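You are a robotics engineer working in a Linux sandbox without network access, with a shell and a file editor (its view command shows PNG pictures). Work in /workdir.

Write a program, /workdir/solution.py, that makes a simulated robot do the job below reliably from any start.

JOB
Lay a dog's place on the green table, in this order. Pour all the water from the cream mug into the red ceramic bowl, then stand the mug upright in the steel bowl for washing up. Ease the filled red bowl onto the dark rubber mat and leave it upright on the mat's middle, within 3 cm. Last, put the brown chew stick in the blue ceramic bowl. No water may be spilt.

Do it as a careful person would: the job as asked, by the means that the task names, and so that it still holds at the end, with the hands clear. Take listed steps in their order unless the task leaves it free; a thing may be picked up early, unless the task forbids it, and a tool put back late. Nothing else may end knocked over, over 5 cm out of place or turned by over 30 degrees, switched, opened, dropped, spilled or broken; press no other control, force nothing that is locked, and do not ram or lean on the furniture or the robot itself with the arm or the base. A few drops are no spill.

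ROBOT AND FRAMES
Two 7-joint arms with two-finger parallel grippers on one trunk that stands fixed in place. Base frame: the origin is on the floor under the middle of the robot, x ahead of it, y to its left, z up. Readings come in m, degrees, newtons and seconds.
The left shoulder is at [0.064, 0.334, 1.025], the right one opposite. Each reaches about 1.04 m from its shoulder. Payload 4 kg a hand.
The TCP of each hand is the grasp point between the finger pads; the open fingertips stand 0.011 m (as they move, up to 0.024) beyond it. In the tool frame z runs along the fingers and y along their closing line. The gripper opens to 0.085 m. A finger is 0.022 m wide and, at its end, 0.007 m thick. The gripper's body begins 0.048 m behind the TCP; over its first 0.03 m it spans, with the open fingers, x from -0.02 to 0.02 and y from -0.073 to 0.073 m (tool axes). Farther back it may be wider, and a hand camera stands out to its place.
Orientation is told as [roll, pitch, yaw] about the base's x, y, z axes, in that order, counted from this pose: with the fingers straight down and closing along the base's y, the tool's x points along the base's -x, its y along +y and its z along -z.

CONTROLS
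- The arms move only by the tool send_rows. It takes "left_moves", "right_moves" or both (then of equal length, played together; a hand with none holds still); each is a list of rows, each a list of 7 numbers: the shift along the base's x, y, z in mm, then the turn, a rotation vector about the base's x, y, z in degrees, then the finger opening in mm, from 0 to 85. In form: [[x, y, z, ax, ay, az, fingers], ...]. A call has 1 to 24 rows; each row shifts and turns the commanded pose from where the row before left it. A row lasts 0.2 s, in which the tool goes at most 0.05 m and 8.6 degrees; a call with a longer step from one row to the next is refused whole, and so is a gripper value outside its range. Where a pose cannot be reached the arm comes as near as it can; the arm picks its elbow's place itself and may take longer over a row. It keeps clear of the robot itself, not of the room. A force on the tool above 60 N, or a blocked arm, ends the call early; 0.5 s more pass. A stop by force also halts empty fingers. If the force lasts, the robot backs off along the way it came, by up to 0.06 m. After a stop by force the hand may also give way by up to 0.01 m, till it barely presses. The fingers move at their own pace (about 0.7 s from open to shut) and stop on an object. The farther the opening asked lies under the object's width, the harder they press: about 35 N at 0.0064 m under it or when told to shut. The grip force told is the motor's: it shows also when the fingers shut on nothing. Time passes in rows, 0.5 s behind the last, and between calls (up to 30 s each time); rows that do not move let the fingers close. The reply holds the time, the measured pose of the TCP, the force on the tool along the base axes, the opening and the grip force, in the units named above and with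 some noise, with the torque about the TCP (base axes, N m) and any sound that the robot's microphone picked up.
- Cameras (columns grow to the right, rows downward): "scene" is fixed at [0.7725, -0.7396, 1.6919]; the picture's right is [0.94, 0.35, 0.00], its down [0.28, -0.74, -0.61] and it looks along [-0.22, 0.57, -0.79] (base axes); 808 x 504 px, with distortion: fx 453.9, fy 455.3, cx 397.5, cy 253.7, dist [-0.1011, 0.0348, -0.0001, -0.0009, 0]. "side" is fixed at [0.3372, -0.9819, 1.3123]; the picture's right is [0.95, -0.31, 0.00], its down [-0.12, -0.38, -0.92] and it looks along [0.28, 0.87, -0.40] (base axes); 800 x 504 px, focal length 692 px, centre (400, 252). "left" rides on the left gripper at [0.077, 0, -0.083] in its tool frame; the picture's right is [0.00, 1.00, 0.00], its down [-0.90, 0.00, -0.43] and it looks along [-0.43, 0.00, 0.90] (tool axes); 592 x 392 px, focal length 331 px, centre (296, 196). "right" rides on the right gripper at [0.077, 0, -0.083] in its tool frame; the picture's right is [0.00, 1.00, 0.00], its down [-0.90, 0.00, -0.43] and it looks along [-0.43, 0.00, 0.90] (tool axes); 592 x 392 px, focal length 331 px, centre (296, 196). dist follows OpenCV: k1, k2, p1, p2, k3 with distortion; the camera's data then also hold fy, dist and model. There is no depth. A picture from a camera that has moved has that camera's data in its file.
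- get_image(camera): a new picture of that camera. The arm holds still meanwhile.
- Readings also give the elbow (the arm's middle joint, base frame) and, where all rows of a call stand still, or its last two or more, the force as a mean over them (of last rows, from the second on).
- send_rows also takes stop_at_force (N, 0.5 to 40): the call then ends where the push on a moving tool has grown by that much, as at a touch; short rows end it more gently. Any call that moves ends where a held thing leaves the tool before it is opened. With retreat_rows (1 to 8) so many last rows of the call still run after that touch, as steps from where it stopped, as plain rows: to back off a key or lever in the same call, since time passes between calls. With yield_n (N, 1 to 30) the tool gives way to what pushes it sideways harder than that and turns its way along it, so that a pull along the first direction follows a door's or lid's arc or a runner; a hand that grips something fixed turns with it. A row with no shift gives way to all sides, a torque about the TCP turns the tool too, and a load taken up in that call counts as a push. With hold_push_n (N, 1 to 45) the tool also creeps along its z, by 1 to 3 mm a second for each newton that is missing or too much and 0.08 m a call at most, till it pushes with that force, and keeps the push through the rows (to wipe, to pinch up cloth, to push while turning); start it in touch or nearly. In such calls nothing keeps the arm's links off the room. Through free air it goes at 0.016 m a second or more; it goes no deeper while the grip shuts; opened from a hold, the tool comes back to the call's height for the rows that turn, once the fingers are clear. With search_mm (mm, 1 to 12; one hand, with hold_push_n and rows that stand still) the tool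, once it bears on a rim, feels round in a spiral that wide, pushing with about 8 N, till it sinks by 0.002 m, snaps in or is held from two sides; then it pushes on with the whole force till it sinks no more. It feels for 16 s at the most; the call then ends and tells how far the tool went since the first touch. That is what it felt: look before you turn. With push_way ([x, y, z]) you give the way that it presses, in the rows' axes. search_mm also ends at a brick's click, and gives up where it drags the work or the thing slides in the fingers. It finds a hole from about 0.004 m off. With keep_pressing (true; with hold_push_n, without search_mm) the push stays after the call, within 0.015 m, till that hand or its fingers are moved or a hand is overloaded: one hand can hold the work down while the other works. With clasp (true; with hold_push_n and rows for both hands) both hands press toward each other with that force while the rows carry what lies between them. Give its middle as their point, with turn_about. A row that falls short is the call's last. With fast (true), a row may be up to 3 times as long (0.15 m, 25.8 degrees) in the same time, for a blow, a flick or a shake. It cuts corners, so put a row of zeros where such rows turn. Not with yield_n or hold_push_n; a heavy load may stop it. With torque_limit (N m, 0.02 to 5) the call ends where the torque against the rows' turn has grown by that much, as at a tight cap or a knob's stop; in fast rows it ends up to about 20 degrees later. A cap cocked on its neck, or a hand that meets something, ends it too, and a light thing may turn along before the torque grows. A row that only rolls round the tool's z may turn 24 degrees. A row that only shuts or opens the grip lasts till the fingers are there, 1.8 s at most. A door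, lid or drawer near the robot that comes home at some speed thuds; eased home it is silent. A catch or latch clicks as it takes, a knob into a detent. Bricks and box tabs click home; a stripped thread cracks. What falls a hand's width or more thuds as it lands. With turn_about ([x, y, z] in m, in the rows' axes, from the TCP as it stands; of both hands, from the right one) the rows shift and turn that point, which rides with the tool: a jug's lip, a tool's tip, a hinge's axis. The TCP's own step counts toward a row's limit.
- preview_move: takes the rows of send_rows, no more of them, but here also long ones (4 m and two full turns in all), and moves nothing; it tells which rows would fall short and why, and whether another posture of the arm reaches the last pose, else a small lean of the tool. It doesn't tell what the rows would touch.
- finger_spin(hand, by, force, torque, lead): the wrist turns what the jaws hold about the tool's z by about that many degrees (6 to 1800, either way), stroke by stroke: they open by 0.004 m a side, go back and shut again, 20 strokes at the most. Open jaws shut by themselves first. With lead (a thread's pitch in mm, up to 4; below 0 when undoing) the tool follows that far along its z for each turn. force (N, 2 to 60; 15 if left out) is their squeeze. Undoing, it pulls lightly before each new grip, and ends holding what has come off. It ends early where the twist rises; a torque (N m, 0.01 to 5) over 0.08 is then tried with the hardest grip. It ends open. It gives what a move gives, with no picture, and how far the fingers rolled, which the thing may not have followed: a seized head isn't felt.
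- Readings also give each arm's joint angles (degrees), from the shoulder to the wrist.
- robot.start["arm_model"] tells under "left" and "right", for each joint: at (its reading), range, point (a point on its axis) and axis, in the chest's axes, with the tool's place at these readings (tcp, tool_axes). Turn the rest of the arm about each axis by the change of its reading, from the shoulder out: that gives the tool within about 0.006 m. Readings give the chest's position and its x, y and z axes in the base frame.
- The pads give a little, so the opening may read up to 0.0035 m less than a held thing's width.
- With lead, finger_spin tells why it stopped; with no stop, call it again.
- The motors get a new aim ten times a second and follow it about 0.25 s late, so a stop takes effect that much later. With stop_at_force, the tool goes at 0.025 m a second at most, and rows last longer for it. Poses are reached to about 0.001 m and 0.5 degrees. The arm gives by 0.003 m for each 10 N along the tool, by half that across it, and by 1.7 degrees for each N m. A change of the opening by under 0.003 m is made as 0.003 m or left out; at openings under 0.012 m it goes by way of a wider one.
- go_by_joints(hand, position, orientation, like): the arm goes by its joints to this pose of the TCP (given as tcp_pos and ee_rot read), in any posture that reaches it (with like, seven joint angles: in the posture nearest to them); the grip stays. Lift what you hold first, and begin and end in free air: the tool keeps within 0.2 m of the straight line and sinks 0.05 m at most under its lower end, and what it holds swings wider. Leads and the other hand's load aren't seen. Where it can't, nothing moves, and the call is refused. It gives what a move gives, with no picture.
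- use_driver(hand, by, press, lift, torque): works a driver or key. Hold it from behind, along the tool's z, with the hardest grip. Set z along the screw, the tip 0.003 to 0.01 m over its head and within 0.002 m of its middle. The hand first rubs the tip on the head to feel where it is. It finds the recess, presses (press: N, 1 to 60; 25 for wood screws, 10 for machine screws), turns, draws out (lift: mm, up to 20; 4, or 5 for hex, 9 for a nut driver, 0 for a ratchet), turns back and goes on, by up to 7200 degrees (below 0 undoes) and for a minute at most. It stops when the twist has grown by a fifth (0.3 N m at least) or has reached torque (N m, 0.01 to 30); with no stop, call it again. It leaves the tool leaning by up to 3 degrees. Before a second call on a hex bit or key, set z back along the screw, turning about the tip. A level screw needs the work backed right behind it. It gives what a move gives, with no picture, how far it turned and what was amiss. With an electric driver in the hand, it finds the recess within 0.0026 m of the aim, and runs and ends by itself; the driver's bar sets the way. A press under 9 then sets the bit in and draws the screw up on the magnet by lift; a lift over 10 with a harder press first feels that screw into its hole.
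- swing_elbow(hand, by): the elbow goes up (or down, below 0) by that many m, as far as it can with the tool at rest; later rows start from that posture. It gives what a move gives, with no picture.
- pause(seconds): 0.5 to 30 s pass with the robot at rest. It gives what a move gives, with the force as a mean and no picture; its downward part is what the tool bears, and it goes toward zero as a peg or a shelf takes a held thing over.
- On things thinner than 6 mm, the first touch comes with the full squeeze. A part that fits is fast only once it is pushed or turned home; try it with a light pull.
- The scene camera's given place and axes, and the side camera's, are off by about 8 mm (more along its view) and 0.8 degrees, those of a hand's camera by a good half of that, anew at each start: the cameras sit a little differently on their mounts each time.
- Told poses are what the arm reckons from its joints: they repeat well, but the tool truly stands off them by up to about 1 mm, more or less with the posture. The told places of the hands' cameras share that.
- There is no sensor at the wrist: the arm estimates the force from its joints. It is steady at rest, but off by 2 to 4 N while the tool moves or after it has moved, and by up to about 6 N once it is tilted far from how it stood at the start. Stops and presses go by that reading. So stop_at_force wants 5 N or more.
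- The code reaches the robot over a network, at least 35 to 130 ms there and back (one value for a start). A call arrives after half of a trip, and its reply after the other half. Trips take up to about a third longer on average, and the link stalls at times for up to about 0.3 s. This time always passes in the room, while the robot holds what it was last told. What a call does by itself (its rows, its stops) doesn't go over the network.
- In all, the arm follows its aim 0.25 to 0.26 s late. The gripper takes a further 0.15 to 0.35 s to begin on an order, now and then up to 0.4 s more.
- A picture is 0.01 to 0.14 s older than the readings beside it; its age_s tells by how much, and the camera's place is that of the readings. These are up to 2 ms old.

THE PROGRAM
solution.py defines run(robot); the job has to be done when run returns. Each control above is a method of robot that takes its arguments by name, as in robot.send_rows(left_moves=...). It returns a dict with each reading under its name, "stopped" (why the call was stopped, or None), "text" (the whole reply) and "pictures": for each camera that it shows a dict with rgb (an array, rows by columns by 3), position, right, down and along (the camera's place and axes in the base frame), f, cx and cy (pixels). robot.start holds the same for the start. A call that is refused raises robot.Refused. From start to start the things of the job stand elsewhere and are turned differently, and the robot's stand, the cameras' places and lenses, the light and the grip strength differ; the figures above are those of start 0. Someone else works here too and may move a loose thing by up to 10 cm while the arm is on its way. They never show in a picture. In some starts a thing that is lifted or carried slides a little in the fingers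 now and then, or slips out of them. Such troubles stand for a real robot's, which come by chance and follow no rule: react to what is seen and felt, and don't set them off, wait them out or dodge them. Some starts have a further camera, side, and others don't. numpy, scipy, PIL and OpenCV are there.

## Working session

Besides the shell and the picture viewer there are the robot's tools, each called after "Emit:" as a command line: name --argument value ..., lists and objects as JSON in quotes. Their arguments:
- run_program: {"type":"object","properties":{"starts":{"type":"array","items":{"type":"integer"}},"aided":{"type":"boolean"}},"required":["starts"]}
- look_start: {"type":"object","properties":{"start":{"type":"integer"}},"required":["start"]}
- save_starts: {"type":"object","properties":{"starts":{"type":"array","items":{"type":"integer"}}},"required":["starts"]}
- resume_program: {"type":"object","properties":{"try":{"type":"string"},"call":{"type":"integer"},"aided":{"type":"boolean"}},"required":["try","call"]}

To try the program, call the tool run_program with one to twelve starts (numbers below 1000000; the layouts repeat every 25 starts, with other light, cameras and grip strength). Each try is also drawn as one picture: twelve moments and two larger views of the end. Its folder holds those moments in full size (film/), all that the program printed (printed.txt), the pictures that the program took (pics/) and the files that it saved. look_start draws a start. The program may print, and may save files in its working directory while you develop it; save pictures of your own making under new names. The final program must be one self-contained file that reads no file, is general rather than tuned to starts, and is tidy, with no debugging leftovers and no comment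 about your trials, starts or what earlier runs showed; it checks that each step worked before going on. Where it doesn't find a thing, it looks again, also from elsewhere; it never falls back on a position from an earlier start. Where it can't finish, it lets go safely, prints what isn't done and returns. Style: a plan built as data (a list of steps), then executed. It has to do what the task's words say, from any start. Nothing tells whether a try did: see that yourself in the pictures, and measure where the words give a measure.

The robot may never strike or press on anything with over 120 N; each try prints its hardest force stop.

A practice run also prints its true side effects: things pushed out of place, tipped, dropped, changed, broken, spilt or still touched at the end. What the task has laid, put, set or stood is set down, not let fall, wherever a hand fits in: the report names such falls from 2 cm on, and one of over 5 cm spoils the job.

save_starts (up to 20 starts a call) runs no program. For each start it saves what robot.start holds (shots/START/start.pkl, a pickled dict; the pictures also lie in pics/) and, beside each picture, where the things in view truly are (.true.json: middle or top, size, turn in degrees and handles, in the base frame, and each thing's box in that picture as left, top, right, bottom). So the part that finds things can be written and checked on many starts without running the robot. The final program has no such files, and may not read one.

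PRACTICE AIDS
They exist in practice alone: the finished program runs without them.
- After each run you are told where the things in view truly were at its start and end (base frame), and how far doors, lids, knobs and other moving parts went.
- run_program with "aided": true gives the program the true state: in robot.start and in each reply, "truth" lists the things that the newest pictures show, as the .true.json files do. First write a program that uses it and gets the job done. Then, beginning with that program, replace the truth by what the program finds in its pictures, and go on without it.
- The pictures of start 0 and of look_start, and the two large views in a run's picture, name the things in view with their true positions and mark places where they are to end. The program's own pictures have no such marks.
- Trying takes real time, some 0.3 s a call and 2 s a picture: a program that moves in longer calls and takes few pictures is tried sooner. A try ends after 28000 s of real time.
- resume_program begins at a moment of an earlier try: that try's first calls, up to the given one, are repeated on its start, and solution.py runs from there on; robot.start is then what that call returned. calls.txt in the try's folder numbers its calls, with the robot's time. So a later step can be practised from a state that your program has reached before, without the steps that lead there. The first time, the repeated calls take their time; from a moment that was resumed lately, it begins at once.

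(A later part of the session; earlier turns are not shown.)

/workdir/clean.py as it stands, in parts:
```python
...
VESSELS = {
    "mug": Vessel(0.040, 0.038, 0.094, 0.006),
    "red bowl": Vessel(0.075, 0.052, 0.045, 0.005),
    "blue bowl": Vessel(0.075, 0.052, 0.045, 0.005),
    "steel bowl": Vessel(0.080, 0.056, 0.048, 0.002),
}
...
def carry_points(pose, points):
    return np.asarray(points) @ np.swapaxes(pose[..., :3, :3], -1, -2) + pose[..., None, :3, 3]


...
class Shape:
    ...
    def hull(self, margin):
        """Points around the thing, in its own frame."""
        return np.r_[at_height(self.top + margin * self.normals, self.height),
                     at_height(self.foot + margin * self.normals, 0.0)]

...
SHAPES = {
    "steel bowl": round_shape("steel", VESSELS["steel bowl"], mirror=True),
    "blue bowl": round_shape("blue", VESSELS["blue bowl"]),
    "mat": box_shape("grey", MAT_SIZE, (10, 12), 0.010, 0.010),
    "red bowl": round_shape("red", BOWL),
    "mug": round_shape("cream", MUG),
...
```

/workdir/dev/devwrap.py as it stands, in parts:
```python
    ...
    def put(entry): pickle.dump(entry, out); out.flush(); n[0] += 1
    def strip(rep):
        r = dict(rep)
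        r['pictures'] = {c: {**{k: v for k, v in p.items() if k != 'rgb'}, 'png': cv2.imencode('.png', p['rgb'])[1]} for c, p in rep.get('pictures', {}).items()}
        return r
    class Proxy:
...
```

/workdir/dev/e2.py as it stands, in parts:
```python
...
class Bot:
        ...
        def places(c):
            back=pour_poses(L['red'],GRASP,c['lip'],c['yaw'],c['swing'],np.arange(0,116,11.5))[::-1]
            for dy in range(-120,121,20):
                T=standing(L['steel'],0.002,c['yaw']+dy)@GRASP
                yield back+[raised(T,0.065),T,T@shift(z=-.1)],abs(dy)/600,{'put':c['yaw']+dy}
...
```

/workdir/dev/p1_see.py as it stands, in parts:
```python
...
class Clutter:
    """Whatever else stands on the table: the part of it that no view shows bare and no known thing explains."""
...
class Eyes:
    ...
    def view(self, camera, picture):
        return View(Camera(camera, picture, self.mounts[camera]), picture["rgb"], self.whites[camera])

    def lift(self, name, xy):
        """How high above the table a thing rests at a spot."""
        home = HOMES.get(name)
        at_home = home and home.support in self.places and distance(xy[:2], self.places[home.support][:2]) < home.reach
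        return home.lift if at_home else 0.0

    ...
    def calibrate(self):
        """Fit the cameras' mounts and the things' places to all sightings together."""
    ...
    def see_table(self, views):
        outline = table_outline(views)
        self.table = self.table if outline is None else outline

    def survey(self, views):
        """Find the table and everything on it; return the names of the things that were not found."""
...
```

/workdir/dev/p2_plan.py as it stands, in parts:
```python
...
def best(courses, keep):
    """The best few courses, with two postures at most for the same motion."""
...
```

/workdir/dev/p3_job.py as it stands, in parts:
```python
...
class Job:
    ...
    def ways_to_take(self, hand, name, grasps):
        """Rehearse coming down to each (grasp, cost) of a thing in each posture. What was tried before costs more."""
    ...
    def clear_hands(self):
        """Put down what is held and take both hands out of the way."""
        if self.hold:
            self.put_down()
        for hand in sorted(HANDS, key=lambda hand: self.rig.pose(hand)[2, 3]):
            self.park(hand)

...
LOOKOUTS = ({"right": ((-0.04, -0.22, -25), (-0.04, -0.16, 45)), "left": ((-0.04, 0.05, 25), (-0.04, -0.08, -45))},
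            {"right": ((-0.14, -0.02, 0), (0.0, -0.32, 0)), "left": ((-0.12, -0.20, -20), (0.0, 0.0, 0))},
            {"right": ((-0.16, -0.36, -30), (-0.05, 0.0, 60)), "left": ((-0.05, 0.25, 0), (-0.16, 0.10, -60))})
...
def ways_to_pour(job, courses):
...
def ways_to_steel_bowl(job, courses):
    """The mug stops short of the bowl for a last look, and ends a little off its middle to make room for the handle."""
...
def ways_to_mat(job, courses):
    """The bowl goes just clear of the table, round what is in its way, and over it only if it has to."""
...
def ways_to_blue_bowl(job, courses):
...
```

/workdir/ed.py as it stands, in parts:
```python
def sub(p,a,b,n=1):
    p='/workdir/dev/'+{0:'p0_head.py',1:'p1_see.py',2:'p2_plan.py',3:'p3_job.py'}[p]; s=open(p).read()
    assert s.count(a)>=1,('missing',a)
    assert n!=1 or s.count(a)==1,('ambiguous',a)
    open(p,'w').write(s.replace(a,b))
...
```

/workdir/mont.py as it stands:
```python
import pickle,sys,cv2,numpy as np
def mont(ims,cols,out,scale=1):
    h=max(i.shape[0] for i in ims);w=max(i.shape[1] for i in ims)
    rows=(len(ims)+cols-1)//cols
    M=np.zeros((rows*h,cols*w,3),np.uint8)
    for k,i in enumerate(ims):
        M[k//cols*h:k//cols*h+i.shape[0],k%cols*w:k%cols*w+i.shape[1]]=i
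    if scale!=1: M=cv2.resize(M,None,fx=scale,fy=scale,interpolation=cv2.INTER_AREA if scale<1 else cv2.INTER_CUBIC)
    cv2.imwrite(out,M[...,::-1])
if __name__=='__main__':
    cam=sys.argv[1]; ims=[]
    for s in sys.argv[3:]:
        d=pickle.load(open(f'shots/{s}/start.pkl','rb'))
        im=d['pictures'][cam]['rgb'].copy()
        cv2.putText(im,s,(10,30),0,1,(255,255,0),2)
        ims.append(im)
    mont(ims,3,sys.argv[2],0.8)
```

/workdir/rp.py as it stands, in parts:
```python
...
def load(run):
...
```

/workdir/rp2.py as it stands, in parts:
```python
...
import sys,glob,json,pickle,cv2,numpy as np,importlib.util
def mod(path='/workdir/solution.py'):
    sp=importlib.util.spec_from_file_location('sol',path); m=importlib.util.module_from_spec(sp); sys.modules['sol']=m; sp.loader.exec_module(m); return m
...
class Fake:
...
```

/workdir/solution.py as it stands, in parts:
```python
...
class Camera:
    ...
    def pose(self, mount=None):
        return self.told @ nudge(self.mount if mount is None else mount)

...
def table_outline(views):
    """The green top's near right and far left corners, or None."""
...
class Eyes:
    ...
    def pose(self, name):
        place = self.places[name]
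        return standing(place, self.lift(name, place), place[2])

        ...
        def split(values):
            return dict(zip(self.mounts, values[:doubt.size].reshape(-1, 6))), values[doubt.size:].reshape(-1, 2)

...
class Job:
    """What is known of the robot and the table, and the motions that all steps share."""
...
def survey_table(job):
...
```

View /workdir/v/b.png

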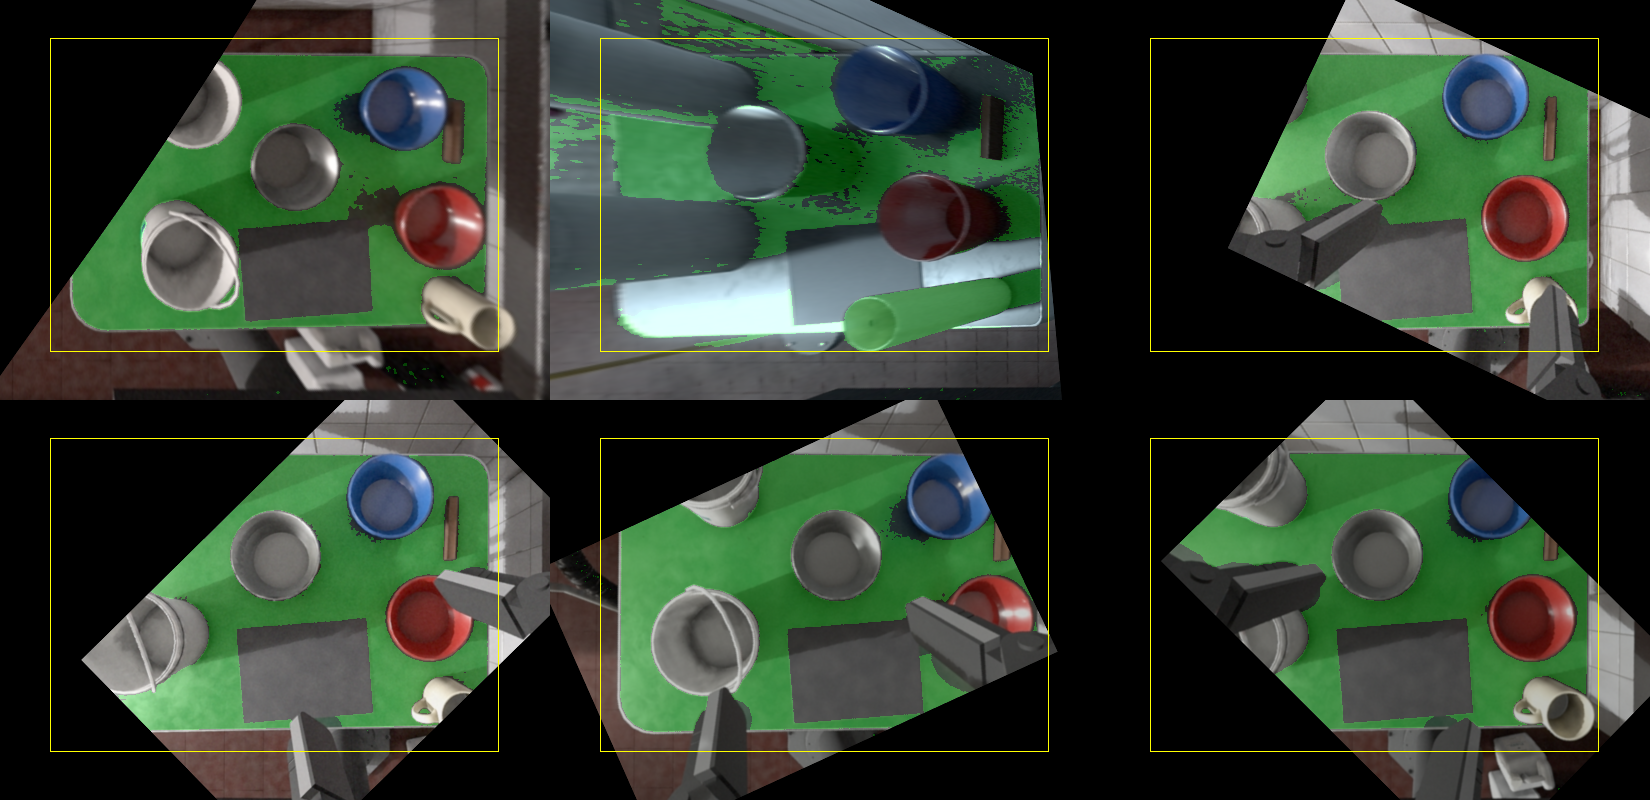

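```bash
cd /workdir && ls runs | awk -F_ '$1>=22' | tr '\n' ' '; nproc; cat build.sh ed.py
```

```text
022_start50 022_start51 022_start52 022_start53 022_start54 022_start55 022_start56 022_start57 023_start20 023_start21 023_start22 023_start23 023_start24 024_start20 024_start21 025_start1001 025_start1003 025_start1006 025_start1009 025_start1012 025_start1015 025_start1018 025_start45 025_start46 025_start47 025_start48 025_start49 026_start10013 026_start11014 026_start12016 026_start13019 026_start2000 026_start3002 026_start4004 026_start5005 026_start6007 026_start7008 026_start8010 026_start9011 027_start9011 028_start9011 029_start20011 029_start20101 029_start20203 029_start20306 029_start20409 029_start20512 029_start20615 029_start20717 029_start20818 029_start20920 029_start21022 029_start21124 2
#!/bin/sh
cd /workdir
cat dev/p0_head.py dev/p1_see.py dev/p2_plan.py dev/p3_job.py > clean.py
if [ "$1" = final ]; then cp clean.py solution.py; else cat clean.py dev/devwrap.py > solution.py; fi
python3 -m py_compile solution.py
def sub(p,a,b,n=1):
    p='/workdir/dev/'+{0:'p0_head.py',1:'p1_see.py',2:'p2_plan.py',3:'p3_job.py'}[p]; s=open(p).read()
    assert s.count(a)>=1,('missing',a)
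    assert n!=1 or s.count(a)==1,('ambiguous',a)
    open(p,'w').write(s.replace(a,b))
def between(p,a,b,new):
    p='/workdir/dev/'+{0:'p0_head.py',1:'p1_see.py',2:'p2_plan.py',3:'p3_job.py'}[p]; s=open(p).read()
    i=s.index(a); j=s.index(b,i); open(p,'w').write(s[:i]+new+s[j:])
```

Emit:
save_starts --starts '[20011,20101,20203,20306,20409,20512,20615,20717,20818,21022,21124,2000,3002,4004,5005,6007,7008,8010,9011,10013]'

```text
shots/20011: start.pkl, pics/000_scene.true.json, pics/000_right.true.json, pics/000_left.true.json, pics/000_side.true.json
shots/20101: start.pkl, pics/000_scene.true.json, pics/000_right.true.json, pics/000_left.true.json, pics/000_side.true.json
shots/20203: start.pkl, pics/000_scene.true.json, pics/000_right.true.json, pics/000_left.true.json, pics/000_side.true.json
shots/20306: start.pkl, pics/000_scene.true.json, pics/000_right.true.json, pics/000_left.true.json, pics/000_side.true.json
shots/20409: start.pkl, pics/000_scene.true.json, pics/000_right.true.json, pics/000_left.true.json, pics/000_side.true.json
shots/20512: start.pkl, pics/000_scene.true.json, pics/000_right.true.json, pics/000_left.true.json, pics/000_side.true.json
shots/20615: start.pkl, pics/000_scene.true.json, pics/000_right.true.json, pics/000_left.true.json, pics/000_side.true.json
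shots/20717: start.pkl, pics/000_scene.true.json, pics/000_right.true.json, pics/000_left.true.json, pics/000_side.true.json
shots/20818: start.pkl, pics/000_scene.true.json, pics/000_right.true.json, pics/000_left.true.json, pics/000_side.true.json
shots/21022: start.pkl, pics/000_scene.true.json, pics/000_right.true.json, pics/000_left.true.json, pics/000_side.true.json
shots/21124: start.pkl, pics/000_scene.true.json, pics/000_right.true.json, pics/000_left.true.json, pics/000_side.true.json
shots/2000: start.pkl, pics/000_scene.true.json, pics/000_right.true.json, pics/000_left.true.json, pics/000_side.true.json
shots/3002: start.pkl, pics/000_scene.true.json, pics/000_right.true.json, pics/000_left.true.json, pics/000_side.true.json
shots/4004: start.pkl, pics/000_scene.true.json, pics/000_right.true.json, pics/000_left.true.json, pics/000_side.true.json
shots/5005: start.pkl, pics/000_scene.true.json, pics/000_right.true.json, pics/000_left.true.json, pics/000_side.true.json
shots/6007: start.pkl, pics/000_scene.true.json, pics/000_right.true.json, pics/000_left.true.json, pics/000_side.true.json
shots/7008: start.pkl, pics/000_scene.true.json, pics/000_right.true.json, pics/000_left.true.json, pics/000_side.true.json
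shots/8010: start.pkl, pics/000_scene.true.json, pics/000_right.true.json, pics/000_left.true.json, pics/000_side.true.json
shots/9011: start.pkl, pics/000_scene.true.json, pics/000_right.true.json, pics/000_left.true.json, pics/000_side.true.json
shots/10013: start.pkl, pics/000_scene.true.json, pics/000_right.true.json, pics/000_left.true.json, pics/000_side.true.json
```

Emit:
save_starts --starts '[11014,12016,13019,20,21,22,23,24]'

```text
shots/11014: start.pkl, pics/000_scene.true.json, pics/000_right.true.json, pics/000_left.true.json, pics/000_side.true.json
shots/12016: start.pkl, pics/000_scene.true.json, pics/000_right.true.json, pics/000_left.true.json, pics/000_side.true.json
shots/13019: start.pkl, pics/000_scene.true.json, pics/000_right.true.json, pics/000_left.true.json, pics/000_side.true.json
shots/20: start.pkl, pics/000_scene.true.json, pics/000_right.true.json, pics/000_left.true.json, pics/000_side.true.json
shots/21: start.pkl, pics/000_scene.true.json, pics/000_right.true.json, pics/000_left.true.json, pics/000_side.true.json
shots/22: start.pkl, pics/000_scene.true.json, pics/000_right.true.json, pics/000_left.true.json, pics/000_side.true.json
shots/23: start.pkl, pics/000_scene.true.json, pics/000_right.true.json, pics/000_left.true.json, pics/000_side.true.json
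shots/24: start.pkl, pics/000_scene.true.json, pics/000_right.true.json, pics/000_left.true.json, pics/000_side.true.json
```

```bash
cd /workdir && for d in shots/* ; do [ -f $d/pics/000_side.png ] || echo noside $d; done; for d in runs/*; do ls $d/pics/*_side.png >/dev/null 2>&1 || echo noside $d; done; cat dev/devwrap.py; cat > tabl.py <<'EOF'
from rp2 import *
import io,contextlib,os
m=mod(sys.argv[1] if len(sys.argv)>1 else '/workdir/solution.py')
out={}
for d in sorted(glob.glob('runs/02[369]_*')):
    run,start=d[5:8],d.split('start')[-1]
    f=Fake(run,start); job=m.Job(f); keep=[]
    t0=job.eyes.table.copy()
    orig=job.eyes.survey
    def sv(views):
        keep.append(views); return orig(views)
    job.eyes.survey=sv
    with contextlib.redirect_stdout(io.StringIO()):
        try: m.survey_table(job)
        except BaseException as e: print(d,repr(e),file=sys.stderr); continue
    V=keep[0]; steep=[v for v in V if v.camera.name!='side']
    ref=m.table_outline(steep)
    mm=lambda t: np.round(1000*(t-ref).ravel()).astype(int)
    print(start.rjust(6),'ref',ref.ravel().round(3),'size',(ref[1]-ref[0]).round(3),'start',mm(t0),'used',mm(job.eyes.table),'along z',[round(v.camera.pose()[2,2],2) for v in V[:2]],flush=True)
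EOF
python3 tabl.py
```

```text
noside runs/007_start1
noside runs/008_start1
noside runs/009_start1
noside runs/010_start1
noside runs/011_start1
noside runs/027_start9011


# ==== development wrapper: logs every call ====
_real_run = run
def run(robot):
    import pickle, time, traceback, builtins, resource, os
    out = open('log.pkl', 'wb'); n = [0]
    def put(entry): pickle.dump(entry, out); out.flush(); n[0] += 1
    def strip(rep):
        r = dict(rep)
        r['pictures'] = {c: {**{k: v for k, v in p.items() if k != 'rgb'}, 'png': cv2.imencode('.png', p['rgb'])[1]} for c, p in rep.get('pictures', {}).items()}
        return r
    class Proxy:
        Refused = robot.Refused
        start = {k: v for k, v in robot.start.items() if k != 'truth'}
        def __getattr__(s, name):
            def f(**kw):
                try: rep = getattr(robot, name)(**kw)
                except robot.Refused as e:
                    put((name, kw, {'refused': str(e)})); print('  refused %s: %s' % (name, str(e)[:60])); raise
                put((name, kw, strip(rep)))
                if rep.get("stopped") and "as much as was asked" not in rep["stopped"]: print('  stop: %s' % rep['stopped'][:150])
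                for k, v in rep.items():
                    if 'sound' in k or 'hear' in k: print('  %s: %s' % (k, v))
                return {k: v for k, v in rep.items() if k != 'truth'}
            return f
    put(('start', {}, strip(robot.start)))
    def pr(*a):
        t = ' '.join(map(str, a))
        builtins.print('[%d]' % (n[0] - 1), t if t.startswith(('  ', 'giv', 'not')) else t[:5], end='\n' if t.startswith(('  ', 'giv', 'not')) else ' ', flush=True)
    globals()['print'] = pr
    _lal = Job.look_at_load
    def lal(job):
        g = job.hold.grasp; v = _lal(job)
        if job.hold.grasp is not g:
            p = Path([g, job.hold.grasp]); pr('  slide %s %.1f mm %.1f deg' % (job.hold.name, np.linalg.norm(p.shifts) * 1000, np.degrees(np.linalg.norm(p.turns))))
        return v
    Job.look_at_load = lal
    if 'dev_hooks' in globals(): dev_hooks()
    t0 = time.time()
    try: _real_run(Proxy())
    except Exception: builtins.print(traceback.format_exc()[-1500:])
    finally:
        builtins.print('real %.0f s, cpu %.0f s, %d MB' % (time.time() - t0, time.process_time(), resource.getrusage(0).ru_maxrss // 1024))
    20 ref [ 0.382 -0.278  0.943  0.558] size [0.561 0.836] start [  5 -10  20 -15] used [  5 -10  20 -10] along z [np.float64(-0.69), np.float64(-0.23)]
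    21 ref [ 0.367 -0.403  0.933  0.438] size [0.566 0.841] start [ 5  0 10  0] used [ 0  0 10  5] along z [np.float64(-0.56), np.float64(-0.41)]
    22 ref [ 0.372 -0.433  0.933  0.413] size [0.561 0.846] start [ 5  5 10 20] used [-10  -5  10  20] along z [np.float64(-0.68), np.float64(-0.31)]
    23 ref [ 0.417 -0.383  0.978  0.458] size [0.561 0.841] start [-5 -5  0  5] used [-5 -5  5  5] along z [np.float64(-0.58), np.float64(-0.19)]
    24 ref [ 0.367 -0.338  0.933  0.508] size [0.566 0.846] start [ 0 -5  0  0] used [  0 -10  10   5] along z [np.float64(-0.67), np.float64(-0.3)]
 10013 ref [ 0.327 -0.328  0.888  0.513] size [0.561 0.841] start [ 5 -5 10  0] used [  0 -10  10   0] along z [np.float64(-0.71), np.float64(-0.45)]
 11014 ref [ 0.367 -0.113  0.933  0.728] size [0.566 0.841] start [-15 -35  -5   0] used [-15 -35   0   0] along z [np.float64(-0.84), np.float64(-0.45)]
 12016 ref [ 0.347 -0.233  0.908  0.608] size [0.561 0.841] start [-5 -5 15 20] used [-10 -10  15  20] along z [np.float64(-0.63), np.float64(-0.35)]
 13019 ref [ 0.372 -0.218  0.933  0.623] size [0.561 0.841] start [ -5 -20   5  15] used [ -5 -20   5   5] along z [np.float64(-0.78), np.float64(-0.36)]
  2000 ref [ 0.422 -0.483  0.983  0.368] size [0.561 0.851] start [ 0 -5 15  5] used [ -5  -5  15 -15] along z [np.float64(-0.6), np.float64(-0.42)]
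  3002 ref [ 0.277 -0.278  0.838  0.558] size [0.561 0.836] start [ 0 -5 10  0] used [0 0 5 5] along z [np.float64(-0.79), np.float64(-0.4)]
  4004 ref [ 0.372 -0.233  0.928  0.603] size [0.556 0.836] start [ -5 -20   5 -10] used [  0 -20   5   0] along z [np.float64(-0.68), np.float64(-0.41)]
  5005 ref [ 0.367 -0.138  0.933  0.708] size [0.566 0.846] start [   0  -15   10 -100] used [  0 -15  10   0] along z [np.float64(-0.74), np.float64(-0.37)]
  6007 ref [ 0.367 -0.358  0.933  0.483] size [0.566 0.841] start [ -5 -10  10 -35] used [  0 -10   5   0] along z [np.float64(-0.67), np.float64(-0.14)]
  7008 ref [ 0.287 -0.283  0.853  0.558] size [0.566 0.841] start [ 5  0 10  5] used [10 -5 10  5] along z [np.float64(-0.73), np.float64(-0.31)]
  8010 ref [ 0.372 -0.218  0.928  0.623] size [0.556 0.841] start [ 0  0 -5  0] used [-5  0 10 -5] along z [np.float64(-0.59), np.float64(-0.4)]
  9011 ref [ 0.367 -0.263  0.928  0.578] size [0.561 0.841] start [ 5  0 10  5] used [ 0  0 10  5] along z [np.float64(-0.82), np.float64(-0.25)]
 20011 ref [ 0.372 -0.263  0.933  0.583] size [0.561 0.846] start [-10   0  -5  25] used [-15   5   5  30] along z [np.float64(-0.53), np.float64(-0.41)]
 20101 ref [ 0.362 -0.233  0.903  0.603] size [0.541 0.836] start [  -5    0   10 -230] used [-10   0  15   0] along z [np.float64(-0.83), np.float64(-0.27)]
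 20203 ref [ 0.422 -0.373  0.978  0.473] size [0.556 0.846] start [ 0  0 15 25] used [ 0  0 15 30] along z [np.float64(-0.51), np.float64(-0.43)]
 20306 ref [ 0.417 -0.348  0.983  0.498] size [0.566 0.846] start [-25  -5 -10 -10] used [-25  -5   5   0] along z [np.float64(-0.79), np.float64(-0.17)]
 20409 ref [ 0.367 -0.233  0.933  0.613] size [0.566 0.846] start [-5 -5  5 10] used [-5 -5  0 15] along z [np.float64(-0.77), np.float64(-0.3)]
 20512 ref [ 0.312 -0.228  0.868  0.618] size [0.556 0.846] start [  0 -10  10  10] used [ -5 -10  10  10] along z [np.float64(-0.53), np.float64(-0.35)]
 20615 ref [ 0.372 -0.363  0.933  0.483] size [0.561 0.846] start [-5 -5 10 15] used [-5 -5 10 15] along z [np.float64(-0.62), np.float64(-0.32)]
 20717 ref [ 0.367 -0.253  0.928  0.593] size [0.561 0.846] start [-10  -5  10   0] used [-15 -10  10   0] along z [np.float64(-0.77), np.float64(-0.44)]
 20818 ref [ 0.322 -0.333  0.883  0.508] size [0.561 0.841] start [-15 -10  15 -10] used [-15 -15   0   0] along z [np.float64(-0.8), np.float64(-0.4)]
 20920 ref [ 0.382 -0.283  0.948  0.563] size [0.566 0.846] start [-30 -15 -10  40] used [-35 -15  25  35] along z [np.float64(-0.71), np.float64(-0.22)]
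 21022 ref [ 0.372 -0.433  0.928  0.403] size [0.556 0.836] start [  0 -15  10  10] used [  0 -15  10  10] along z [np.float64(-0.76), np.float64(-0.27)]
 21124 ref [ 0.367 -0.343  0.933  0.513] size [0.566 0.856] start [-10  -5  10  -5] used [-5 -5  5 -5] along z [np.float64(-0.72), np.float64(-0.24)]
```

```bash
cd /workdir && python3 - <<'EOF'
from ed import sub
sub(1,'''def table_outline(views):
    """The green top's near right and far left corners, or None."""
''','''def from_above(views):
    """The side camera sees the table at too flat an angle to tell where it is bare and where it ends."""
    return [view for view in views if view.camera.name != "side"]


def table_outline(views):
    """The green top's near right and far left corners, or None."""
''')
sub(1,'''        outline = table_outline(views)
''','''        outline = table_outline(from_above(views))
''')
sub(1,'''        self.calibrate()
        if "mug" in self.places and not''','''        self.calibrate()
        self.see_table(views)
        if "mug" in self.places and not''')
sub(1,'Clutter(self.table, views, hulls)','Clutter(self.table, from_above(views), hulls)')
EOF
cat dev/p0_head.py dev/p1_see.py dev/p2_plan.py dev/p3_job.py > cand.py
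cat > surv.py <<'EOF'
from rp2 import *
import io,contextlib,os
m=mod(sys.argv[1]); noside=len(sys.argv)>3
maps=[]
for d in sorted(glob.glob('runs/02[369]_*')):
    run,start=d[5:8],d.split('start')[-1]
    f=Fake(run,start)
    names=[p.split('_')[-1][:-4] for p in f.pics]; allp=list(f.pics)
    if noside: del f.start['pictures']['side']
    job=m.Job(f); t0=job.eyes.table.copy()
    idx=[i for i in range(len(names)) if names[i:i+6]==['scene','side','right','right','left','left']]
    line=[]
    for i in idx:
        f.pics=[p for p in allp[i:i+6] if not(noside and 'side' in p)]
        with contextlib.redirect_stdout(io.StringIO()):
            job.clear_hands()
            missing=job.survey(m.LOOKOUTS[0])
        e=job.eyes; g=e.clutter.gaps
        false=(g[:,:int(0.42/0.005)]==0).sum()
        todo=[n for n in m.HOMES if n in e.places and not e.lift(n,e.places[n])]
        res=''
        if todo:
            n=todo[0]
            gr,on={'mug':(m.mug_grasps,lambda c:m.ways_to_steel_bowl(job,m.ways_to_pour(job,c))),'red bowl':(m.bowl_grasps,lambda c:m.ways_to_mat(job,c)),'stick':(m.stick_grasps,lambda c:m.ways_to_blue_bowl(job,c))}[n]
            cs=[c for h in m.HANDS for c in on(m.best(job.ways_to_take(h,n,gr()),40))]
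            res='%s %d/%.2f'%(n[:3],len(cs),m.best(cs,1)[0].ease if cs else 0)
        size=np.round((e.table[1]-e.table[0])*1000).astype(int)
        line.append(f'[{size[0]}x{size[1]} c{false},{(g==0).sum()} {res}{" MISSING "+str(missing) if missing else ""}]')
        if i==idx[0]: first=np.round(1000*(t0-e.table).ravel()).astype(int); maps.append((start,g))
    print(start.rjust(6),first,' '.join(line),flush=True)
pickle.dump(maps,open(sys.argv[2],'wb'))
EOF
export OMP_NUM_THREADS=1; (timeout 570 python3 surv.py old/final_v2.py /tmp/m_old.pkl > /tmp/s_old.txt 2>&1 &  timeout 570 python3 surv.py cand.py /tmp/m_new.pkl > /tmp/s_new.txt 2>&1; wait); echo OLD; cat /tmp/s_old.txt; echo NEW; cat /tmp/s_new.txt
```

```text
OLD
    20 [ 0  0  0 -5] [576x836 c0,1725 mug 117/0.89] [561x836 c0,1631 red 110/1.00] [561x841 c0,1657 sti 62/0.80] [561x841 c0,1679 sti 61/0.80] [561x841 c0,1662 ]
    21 [ 5  0  0 -5] [576x846 c0,2089 mug 120/0.89] [566x846 c0,1999 red 119/1.00] [566x841 c0,1978 red 120/1.00] [566x841 c0,1991 sti 60/0.94] [566x846 c0,2038 ]
    22 [15 10  0  0] [581x871 c0,2001 mug 88/0.89] [561x851 c0,1890 red 92/1.00] [561x851 c0,1889 sti 52/1.00] [566x851 c0,1945 ]
    23 [ 0  0 -5  0] [571x851 c0,1925 mug 120/0.89] [561x856 c0,1485 red 120/1.00] [561x841 c0,1489 sti 60/1.00] [561x846 c0,1487 ]
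    24 [  0   5 -10  -5] [576x861 c0,2454 mug 120/0.89] [566x846 c0,1969 red 118/1.00] [566x846 c0,1962 sti 44/1.00] [566x846 c0,1967 ]
 10013 [5 5 0 0] [571x851 c0,2097 mug 119/0.89] [561x846 c0,2030 red 120/1.00] [561x846 c0,2012 sti 60/1.00] [561x851 c0,2021 ]
 11014 [ 0  0 -5  0] [581x876 c0,1804 mug 119/0.89] [566x846 c0,1832 red 117/1.00] [566x846 c0,1785 sti 75/0.81] [566x851 c0,1789 sti 86/0.73] [566x846 c0,1782 ]
 12016 [5 5 0 0] [586x871 c0,2076 mug 118/0.89] [561x851 c0,1997 red 119/1.00] [561x851 c0,1993 sti 105/0.71] [561x851 c0,2008 ]
 13019 [ 0  0  0 10] [571x866 c0,1761 mug 117/0.89] [566x841 c0,1729 red 118/1.00] [561x841 c0,1728 sti 78/0.74] [556x841 c0,1713 ]
  2000 [ 5  0  0 20] [581x841 c0,1581 mug 60/0.87] [566x861 c0,1626 red 60/1.00] [566x856 c0,1504 sti 53/1.00] [566x856 c0,1523 ]
  3002 [ 0 -5  5 -5] [566x841 c0,1770 mug 102/0.89] [561x836 c0,1691 red 113/1.00] [561x841 c0,1697 sti 60/0.38] [561x841 c0,1699 sti 88/0.79] [561x846 c0,1720 ]
  4004 [ -5   0   0 -10] [561x856 c0,2081 mug 117/0.89] [556x841 c0,2028 red 120/1.00] [561x841 c0,2013 sti 66/0.74] [556x841 c0,2043 ]
  5005 [   0    0    0 -100] [576x861 c0,1732 mug 117/0.88] [566x846 c0,1787 red 120/1.00] [566x846 c0,1762 sti 120/0.74] [566x846 c0,1786 ]
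  6007 [ -5   0   5 -35] [571x851 c0,1979 mug 97/0.89] [566x846 c0,1618 red 120/1.00] [566x846 c0,1656 sti 41/1.00] [566x846 c0,1654 ]
  7008 [-5  5  0  0] [566x851 c0,1715 mug 91/0.89] [566x841 c0,1619 red 120/1.00] [566x846 c0,1669 sti 84/1.00] [566x846 c0,1663 ]
  8010 [  5   0 -15   5] [571x836 c0,2307 mug 116/0.89] [556x841 c0,2214 red 118/1.00] [556x841 c0,2239 red 117/1.00] [561x841 c0,2298 red 117/1.00] [556x841 c0,2252 sti 56/0.73] [556x841 c0,2257 sti 88/1.00] [556x841 c0,2250 ]
  9011 [5 0 0 0] [571x846 c0,1875 mug 119/0.83] [566x846 c0,1805 mug 118/0.89] [566x846 c0,1826 red 118/1.00] [566x846 c0,1808 sti 87/0.74] [566x851 c0,1831 ]
 20011 [  5  -5 -10  -5] [581x871 c0,1624 mug 119/0.85] [566x846 c0,1641 red 118/1.00] [566x846 c0,1625 sti 87/0.75] [566x846 c0,1595 ]
 20101 [   5    0   -5 -230] [566x836 c0,1987 mug 119/0.88] [556x841 c0,2001 red 119/1.00] [561x841 c0,1993 sti 60/0.71] [561x841 c0,1983 ]
 20203 [ 0  0  0 -5] [571x876 c0,2185 mug 120/0.89] [561x846 c0,1985 red 120/1.00] [561x846 c0,2071 sti 34/1.00] [561x846 c0,2054 ]
 20306 [  0   0 -15 -10] [596x851 c0,1974 mug 120/0.89] [566x866 c0,1598 red 120/1.00] [566x856 c0,1643 sti 59/1.00] [566x861 c0,1591 sti 60/1.00] [566x856 c0,1628 ]
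 20409 [ 0  0  5 -5] [571x866 c0,1870 mug 118/0.89] [571x856 c0,1880 red 120/1.00] [566x856 c0,1842 sti 58/0.75] [566x861 c0,1849 ]
 20512 [5 0 0 0] [571x866 c0,2230 mug 120/0.72] [561x846 c0,2163 red 111/1.00] [561x851 c0,2172 sti 116/0.75] [561x846 c0,2170 ]
 20615 [0 0 0 0] [576x866 c0,2100 mug 117/0.89] [561x851 c0,1981 red 120/1.00] [566x851 c0,1997 red 120/1.00] [566x851 c0,2000 sti 60/0.89] [561x851 c0,2036 ]
 20717 [5 5 0 0] [586x856 c0,2173 mug 117/0.89] [561x846 c0,2084 red 119/1.00] [561x846 c0,2078 sti 88/0.74] [566x851 c0,2136 ]
 20818 [  0   5  15 -10] [576x856 c0,1558 mug 120/0.89] [561x846 c0,1557 mug 120/0.89] [561x846 c0,1545 red 120/1.00] [561x841 c0,1551 sti 80/1.00] [561x841 c0,1554 ]
 20920 [  5   0 -35   5] [626x896 c138,2062 mug 0/0.00] [596x861 c0,1638 mug 118/0.89] [581x871 c0,1579 red 112/1.00] [581x856 c0,1572 sti 65/0.80] [606x866 c0,1709 ]
NEW
    20 [  5   0  20 -40] [561x836 c0,1368 mug 117/0.89] [561x841 c0,1407 red 110/1.00] [561x841 c0,1360 sti 62/0.80] [561x841 c0,1362 sti 61/0.80] [561x841 c0,1365 ]
    21 [ 5  0 10 -5] [566x841 c0,1671 mug 120/0.89] [566x841 c0,1682 red 119/1.00] [566x841 c0,1642 red 120/1.00] [566x846 c0,1661 sti 60/0.94] [566x846 c0,1682 ]
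    22 [ 5  5 10 10] [561x846 c0,2098 mug 88/0.89] [561x846 c0,2145 red 92/1.00] [561x846 c0,2166 sti 52/1.00] [561x846 c0,2162 ]
    23 [   5   -5   -5 -110] [561x841 c0,1659 mug 120/0.89] [561x846 c0,1649 red 120/1.00] [561x841 c0,1653 sti 60/1.00] [561x841 c0,1659 ]
    24 [  0   5 -10 -25] [566x846 c0,1948 mug 120/0.89] [566x846 c0,1968 red 118/1.00] [566x846 c0,1965 sti 44/1.00] [566x846 c0,1973 ]
 10013 [ 5 -5 10  0] [561x841 c0,2017 mug 119/0.89] [561x846 c0,2032 red 120/1.00] [561x851 c0,2035 sti 60/1.00] [561x846 c0,2012 ]
 11014 [-15 -35  -5 -35] [566x841 c0,1334 mug 119/0.89] [566x841 c0,1312 red 117/1.00] [566x846 c0,1421 sti 83/0.82] [566x841 c0,1422 sti 80/0.72] [566x846 c0,1428 ]
 12016 [  -5   -5   10 -150] [561x846 c0,2342 mug 118/0.89] [561x841 c0,2316 red 119/1.00] [561x841 c0,2313 sti 105/0.71] [561x846 c0,2335 ]
 13019 [-5  0  5 15] [561x841 c0,2231 mug 118/0.89] [556x841 c0,2170 red 118/1.00] [556x841 c0,2172 sti 91/0.61] [561x841 c0,2219 ]
  2000 [ 0  5 15  5] [561x851 c0,2125 mug 60/0.87] [566x851 c0,2230 red 60/1.00] [566x851 c0,2164 sti 53/1.00] [561x851 c0,2153 ]
  3002 [ 0 -5 10  0] [561x836 c0,1354 mug 102/0.89] [561x841 c0,1360 red 113/1.00] [561x841 c0,1342 sti 60/0.42] [561x841 c0,1346 sti 88/0.79] [561x836 c0,1347 ]
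  4004 [ -5 -20 -10 -10] [556x836 c0,2291 mug 118/0.89] [556x836 c0,2258 red 120/1.00] [561x836 c0,2196 sti 66/0.74] [556x836 c0,2228 ]
  5005 [   0  -15   10 -100] [566x846 c0,1737 mug 117/0.88] [566x846 c0,1785 red 120/1.00] [566x846 c0,1770 sti 120/0.74] [566x846 c0,1798 ]
  6007 [ -5   0  10 -85] [566x841 c0,1905 mug 60/0.89] [566x841 c0,1884 red 120/1.00] [561x841 c0,1876 sti 43/1.00] [561x841 c0,1872 ]
  7008 [  5   5  10 -15] [566x841 c0,1292 mug 91/0.89] [566x841 c0,1304 red 120/1.00] [566x841 c0,1265 sti 84/1.00] [566x841 c0,1264 ]
  8010 [ 0  0 -5  0] [556x841 c0,2242 mug 116/0.89] [556x841 c0,2214 red 118/1.00] [556x841 c0,2242 red 117/1.00] [556x841 c0,2256 red 117/1.00] [556x841 c0,2253 sti 55/0.73] [556x841 c0,2253 sti 88/1.00] [556x841 c0,2253 ]
  9011 [ 5  5 10  5] [561x841 c0,2139 mug 119/0.83] [566x846 c0,2197 mug 118/0.89] [566x846 c0,2197 red 118/1.00] [566x846 c0,2205 sti 87/0.74] [566x846 c0,2222 ]
 20011 [ -5   0  -5 -65] [561x846 c0,1912 mug 119/0.82] [561x841 c0,1924 red 118/1.00] [561x841 c0,1932 sti 87/0.75] [561x841 c0,1910 ]
 20101 [  -5    0   10 -230] [541x836 c0,1942 mug 119/0.88] [561x841 c0,2016 red 119/1.00] [561x841 c0,1992 sti 60/0.71] [561x841 c0,1983 ]
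 20203 [ 0  0 15 25] [556x846 c0,1966 mug 120/0.89] [561x846 c0,1986 red 120/1.00] [561x846 c0,2071 sti 33/1.00] [561x846 c0,2050 ]
 20306 [-25   0 -30 -20] [566x846 c0,1830 mug 120/0.89] [566x846 c0,1857 red 120/1.00] [566x846 c0,1907 sti 60/1.00] [566x846 c0,1872 sti 60/1.00] [566x846 c0,1895 ]
 20409 [ 0 -5  5 10] [566x846 c0,2234 mug 118/0.89] [566x851 c0,2242 red 120/1.00] [566x851 c0,2246 sti 58/0.75] [566x851 c0,2258 ]
 20512 [ 0 -5 10 10] [556x846 c0,2094 mug 120/0.72] [556x851 c0,2137 red 111/1.00] [556x846 c0,2153 sti 116/0.75] [561x851 c0,2229 ]
 20615 [ 0 -5 10 -5] [561x846 c0,2289 mug 117/0.89] [566x851 c0,2305 red 120/1.00] [566x846 c0,2300 red 120/1.00] [566x846 c0,2287 sti 60/0.89] [566x846 c0,2338 ]
 20717 [-10   0  -5   0] [561x846 c0,2084 mug 117/0.89] [561x846 c0,2084 red 119/1.00] [561x851 c0,2098 sti 89/0.74] [561x851 c0,2088 ]
 20818 [-15 -10  15 -35] [561x841 c0,1335 mug 120/0.89] [561x841 c0,1303 mug 119/0.87] [561x841 c0,1374 red 120/1.00] [561x841 c0,1377 sti 80/1.00] [561x841 c0,1389 ]
 20920 [ -5 -15 -10 -40] [566x846 c0,1171 mug 117/0.89] [566x846 c0,1299 mug 117/0.89] [566x846 c0,1263 red 112/1.00] [566x846 c0,1307 sti 63/0.80] [566x846 c0,1281 ]
```

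```bash
cd /workdir && python3 - <<'EOF'
import pickle,cv2,numpy as np
from mont import mont
o=dict(pickle.load(open('/tmp/m_old.pkl','rb'))) if __import__('os').path.exists('/tmp/m_old.pkl') else None
print(o is None)
EOF
cat > clv.py <<'EOF'
from rp2 import *
from mont import mont
import io,contextlib
m=mod('cand.py'); ims=[]
for d in sorted(glob.glob('runs/02[369]_*')):
    run,start=d[5:8],d.split('start')[-1]
    f=Fake(run,start); job=m.Job(f); keep=[]; orig=job.eyes.survey
    def sv(views):
        keep.append(views); return orig(views)
    job.eyes.survey=sv
    with contextlib.redirect_stdout(io.StringIO()): m.survey_table(job)
    e=job.eyes; hulls=[m.carry_points(e.pose(n),m.SHAPES[n].hull(0.008)) for n in e.places]
    a=e.clutter.gaps==0; b=m.Clutter(e.table,keep[0],hulls).gaps==0
    im=np.zeros((110,170,3),np.uint8)+40; h,w=a.shape
    im[:h,:w]=np.stack([a*255,b*255,(a&b)*255],-1)
    for n,p in e.places.items():
        if n in m.VESSELS:
            c=(p[:2]-e.clutter.corner)/0.005; cv2.circle(im,(int(c[1]),int(c[0])),int(m.VESSELS[n].radius/0.005),(90,90,255),1)
    im=cv2.resize(im[::-1,::-1],None,fx=2,fy=2,interpolation=0); cv2.putText(im,start,(230,18),0,0.6,(255,255,0),2); ims.append(im)
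mont(ims,5,'v/b.png',1.0)
EOF
python3 clv.py
```

```text
True
```

View /workdir/v/b.png

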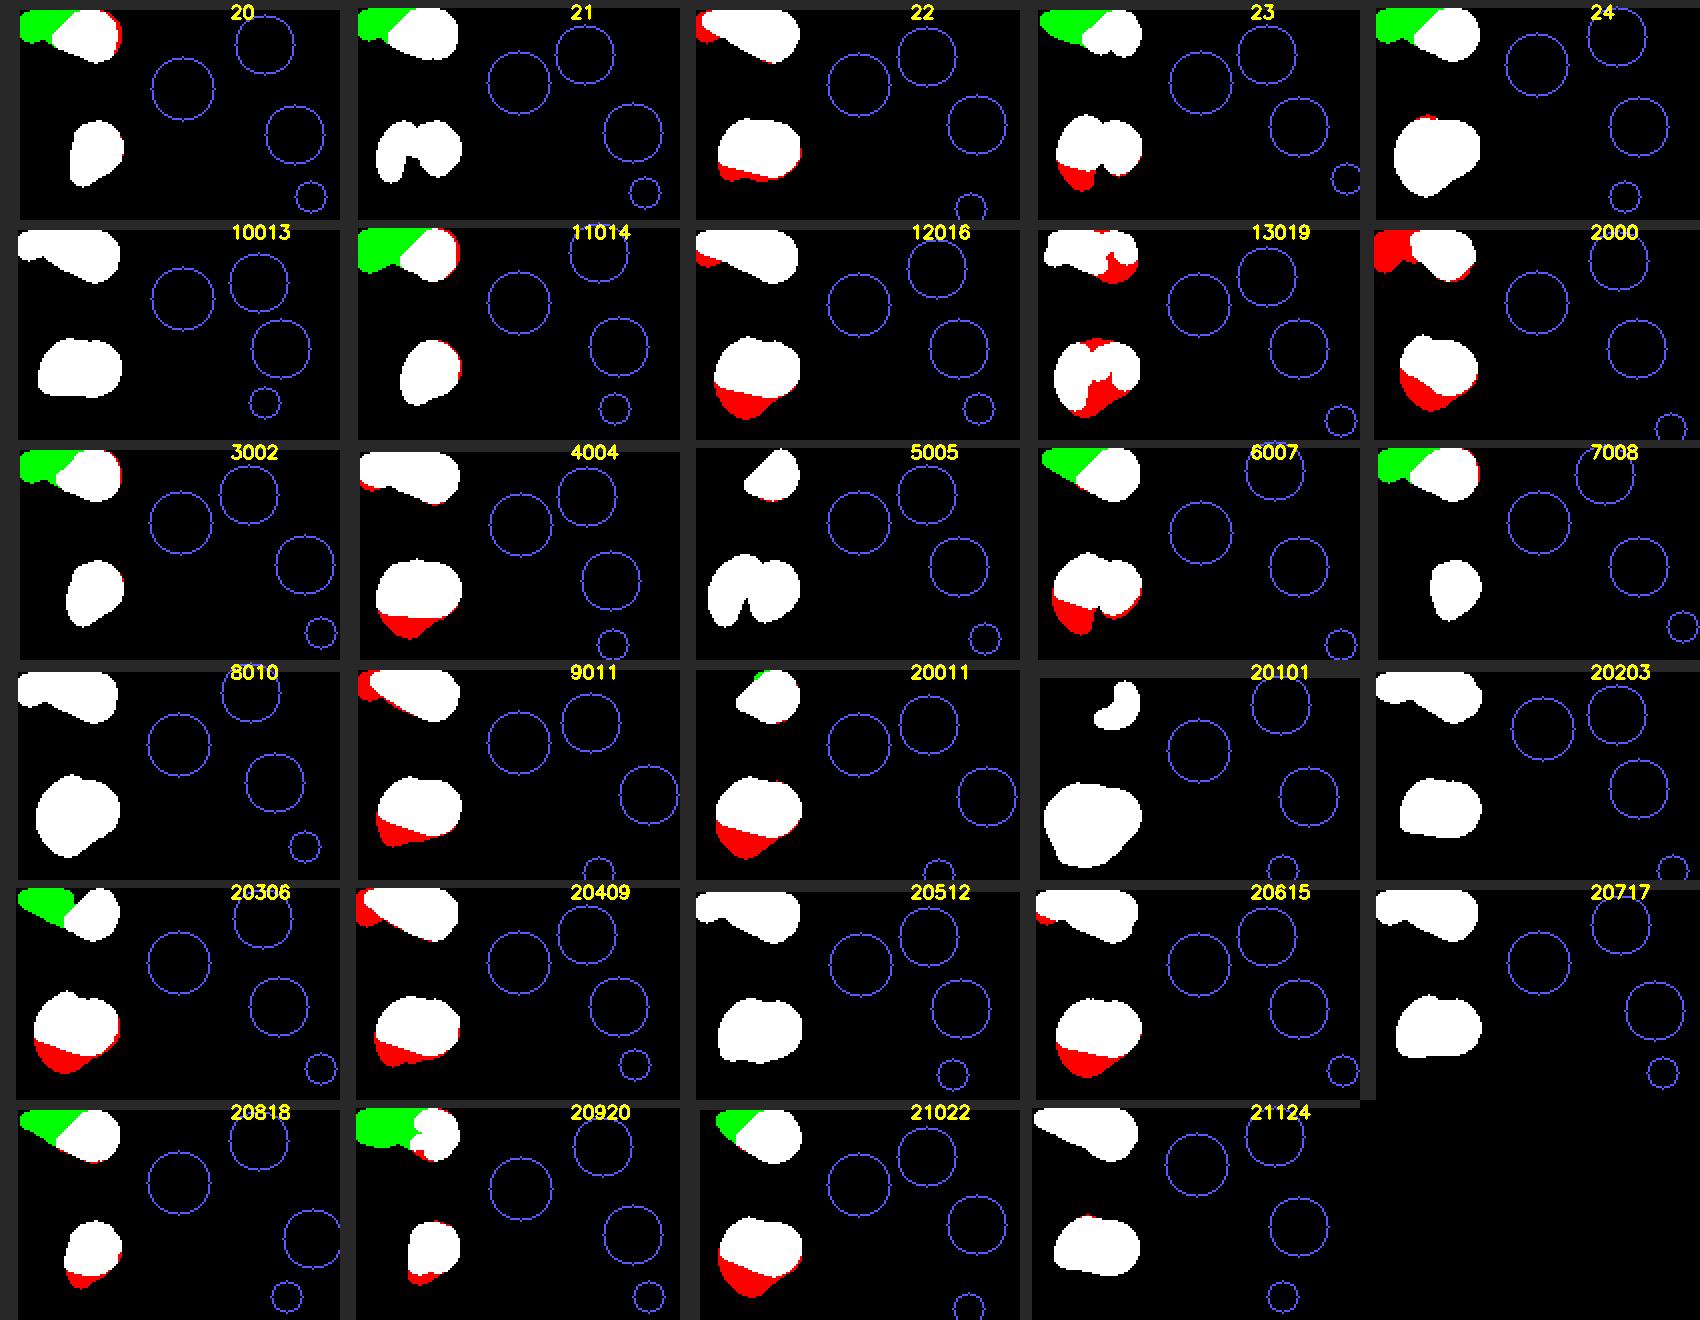

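```bash
cd /workdir && ./build.sh && python3 - <<'EOF'
s=open('solution.py').read()
a="    put(('start', {}, strip(robot.start)))\n"
assert a in s
s=s.replace(a,"    Proxy.start['pictures'] = {c: p for c, p in robot.start['pictures'].items() if c != 'side'}\n    put(('start', {}, strip(Proxy.start)))\n")
open('solution.py','w').write(s)
EOF
python3 -m py_compile solution.py; diff clean.py old/final_v2.py
```

```text
517,521d516
< def from_above(views):
<     """The side camera sees the table at too flat an angle to tell where it is bare and where it ends."""
<     return [view for view in views if view.camera.name != "side"]
< 
< 
665c660
<         outline = table_outline(from_above(views))
---
>         outline = table_outline(views)
680d674
<         self.see_table(views)
684c678
<         self.clutter = Clutter(self.table, from_above(views), hulls)
---
>         self.clutter = Clutter(self.table, views, hulls)
```

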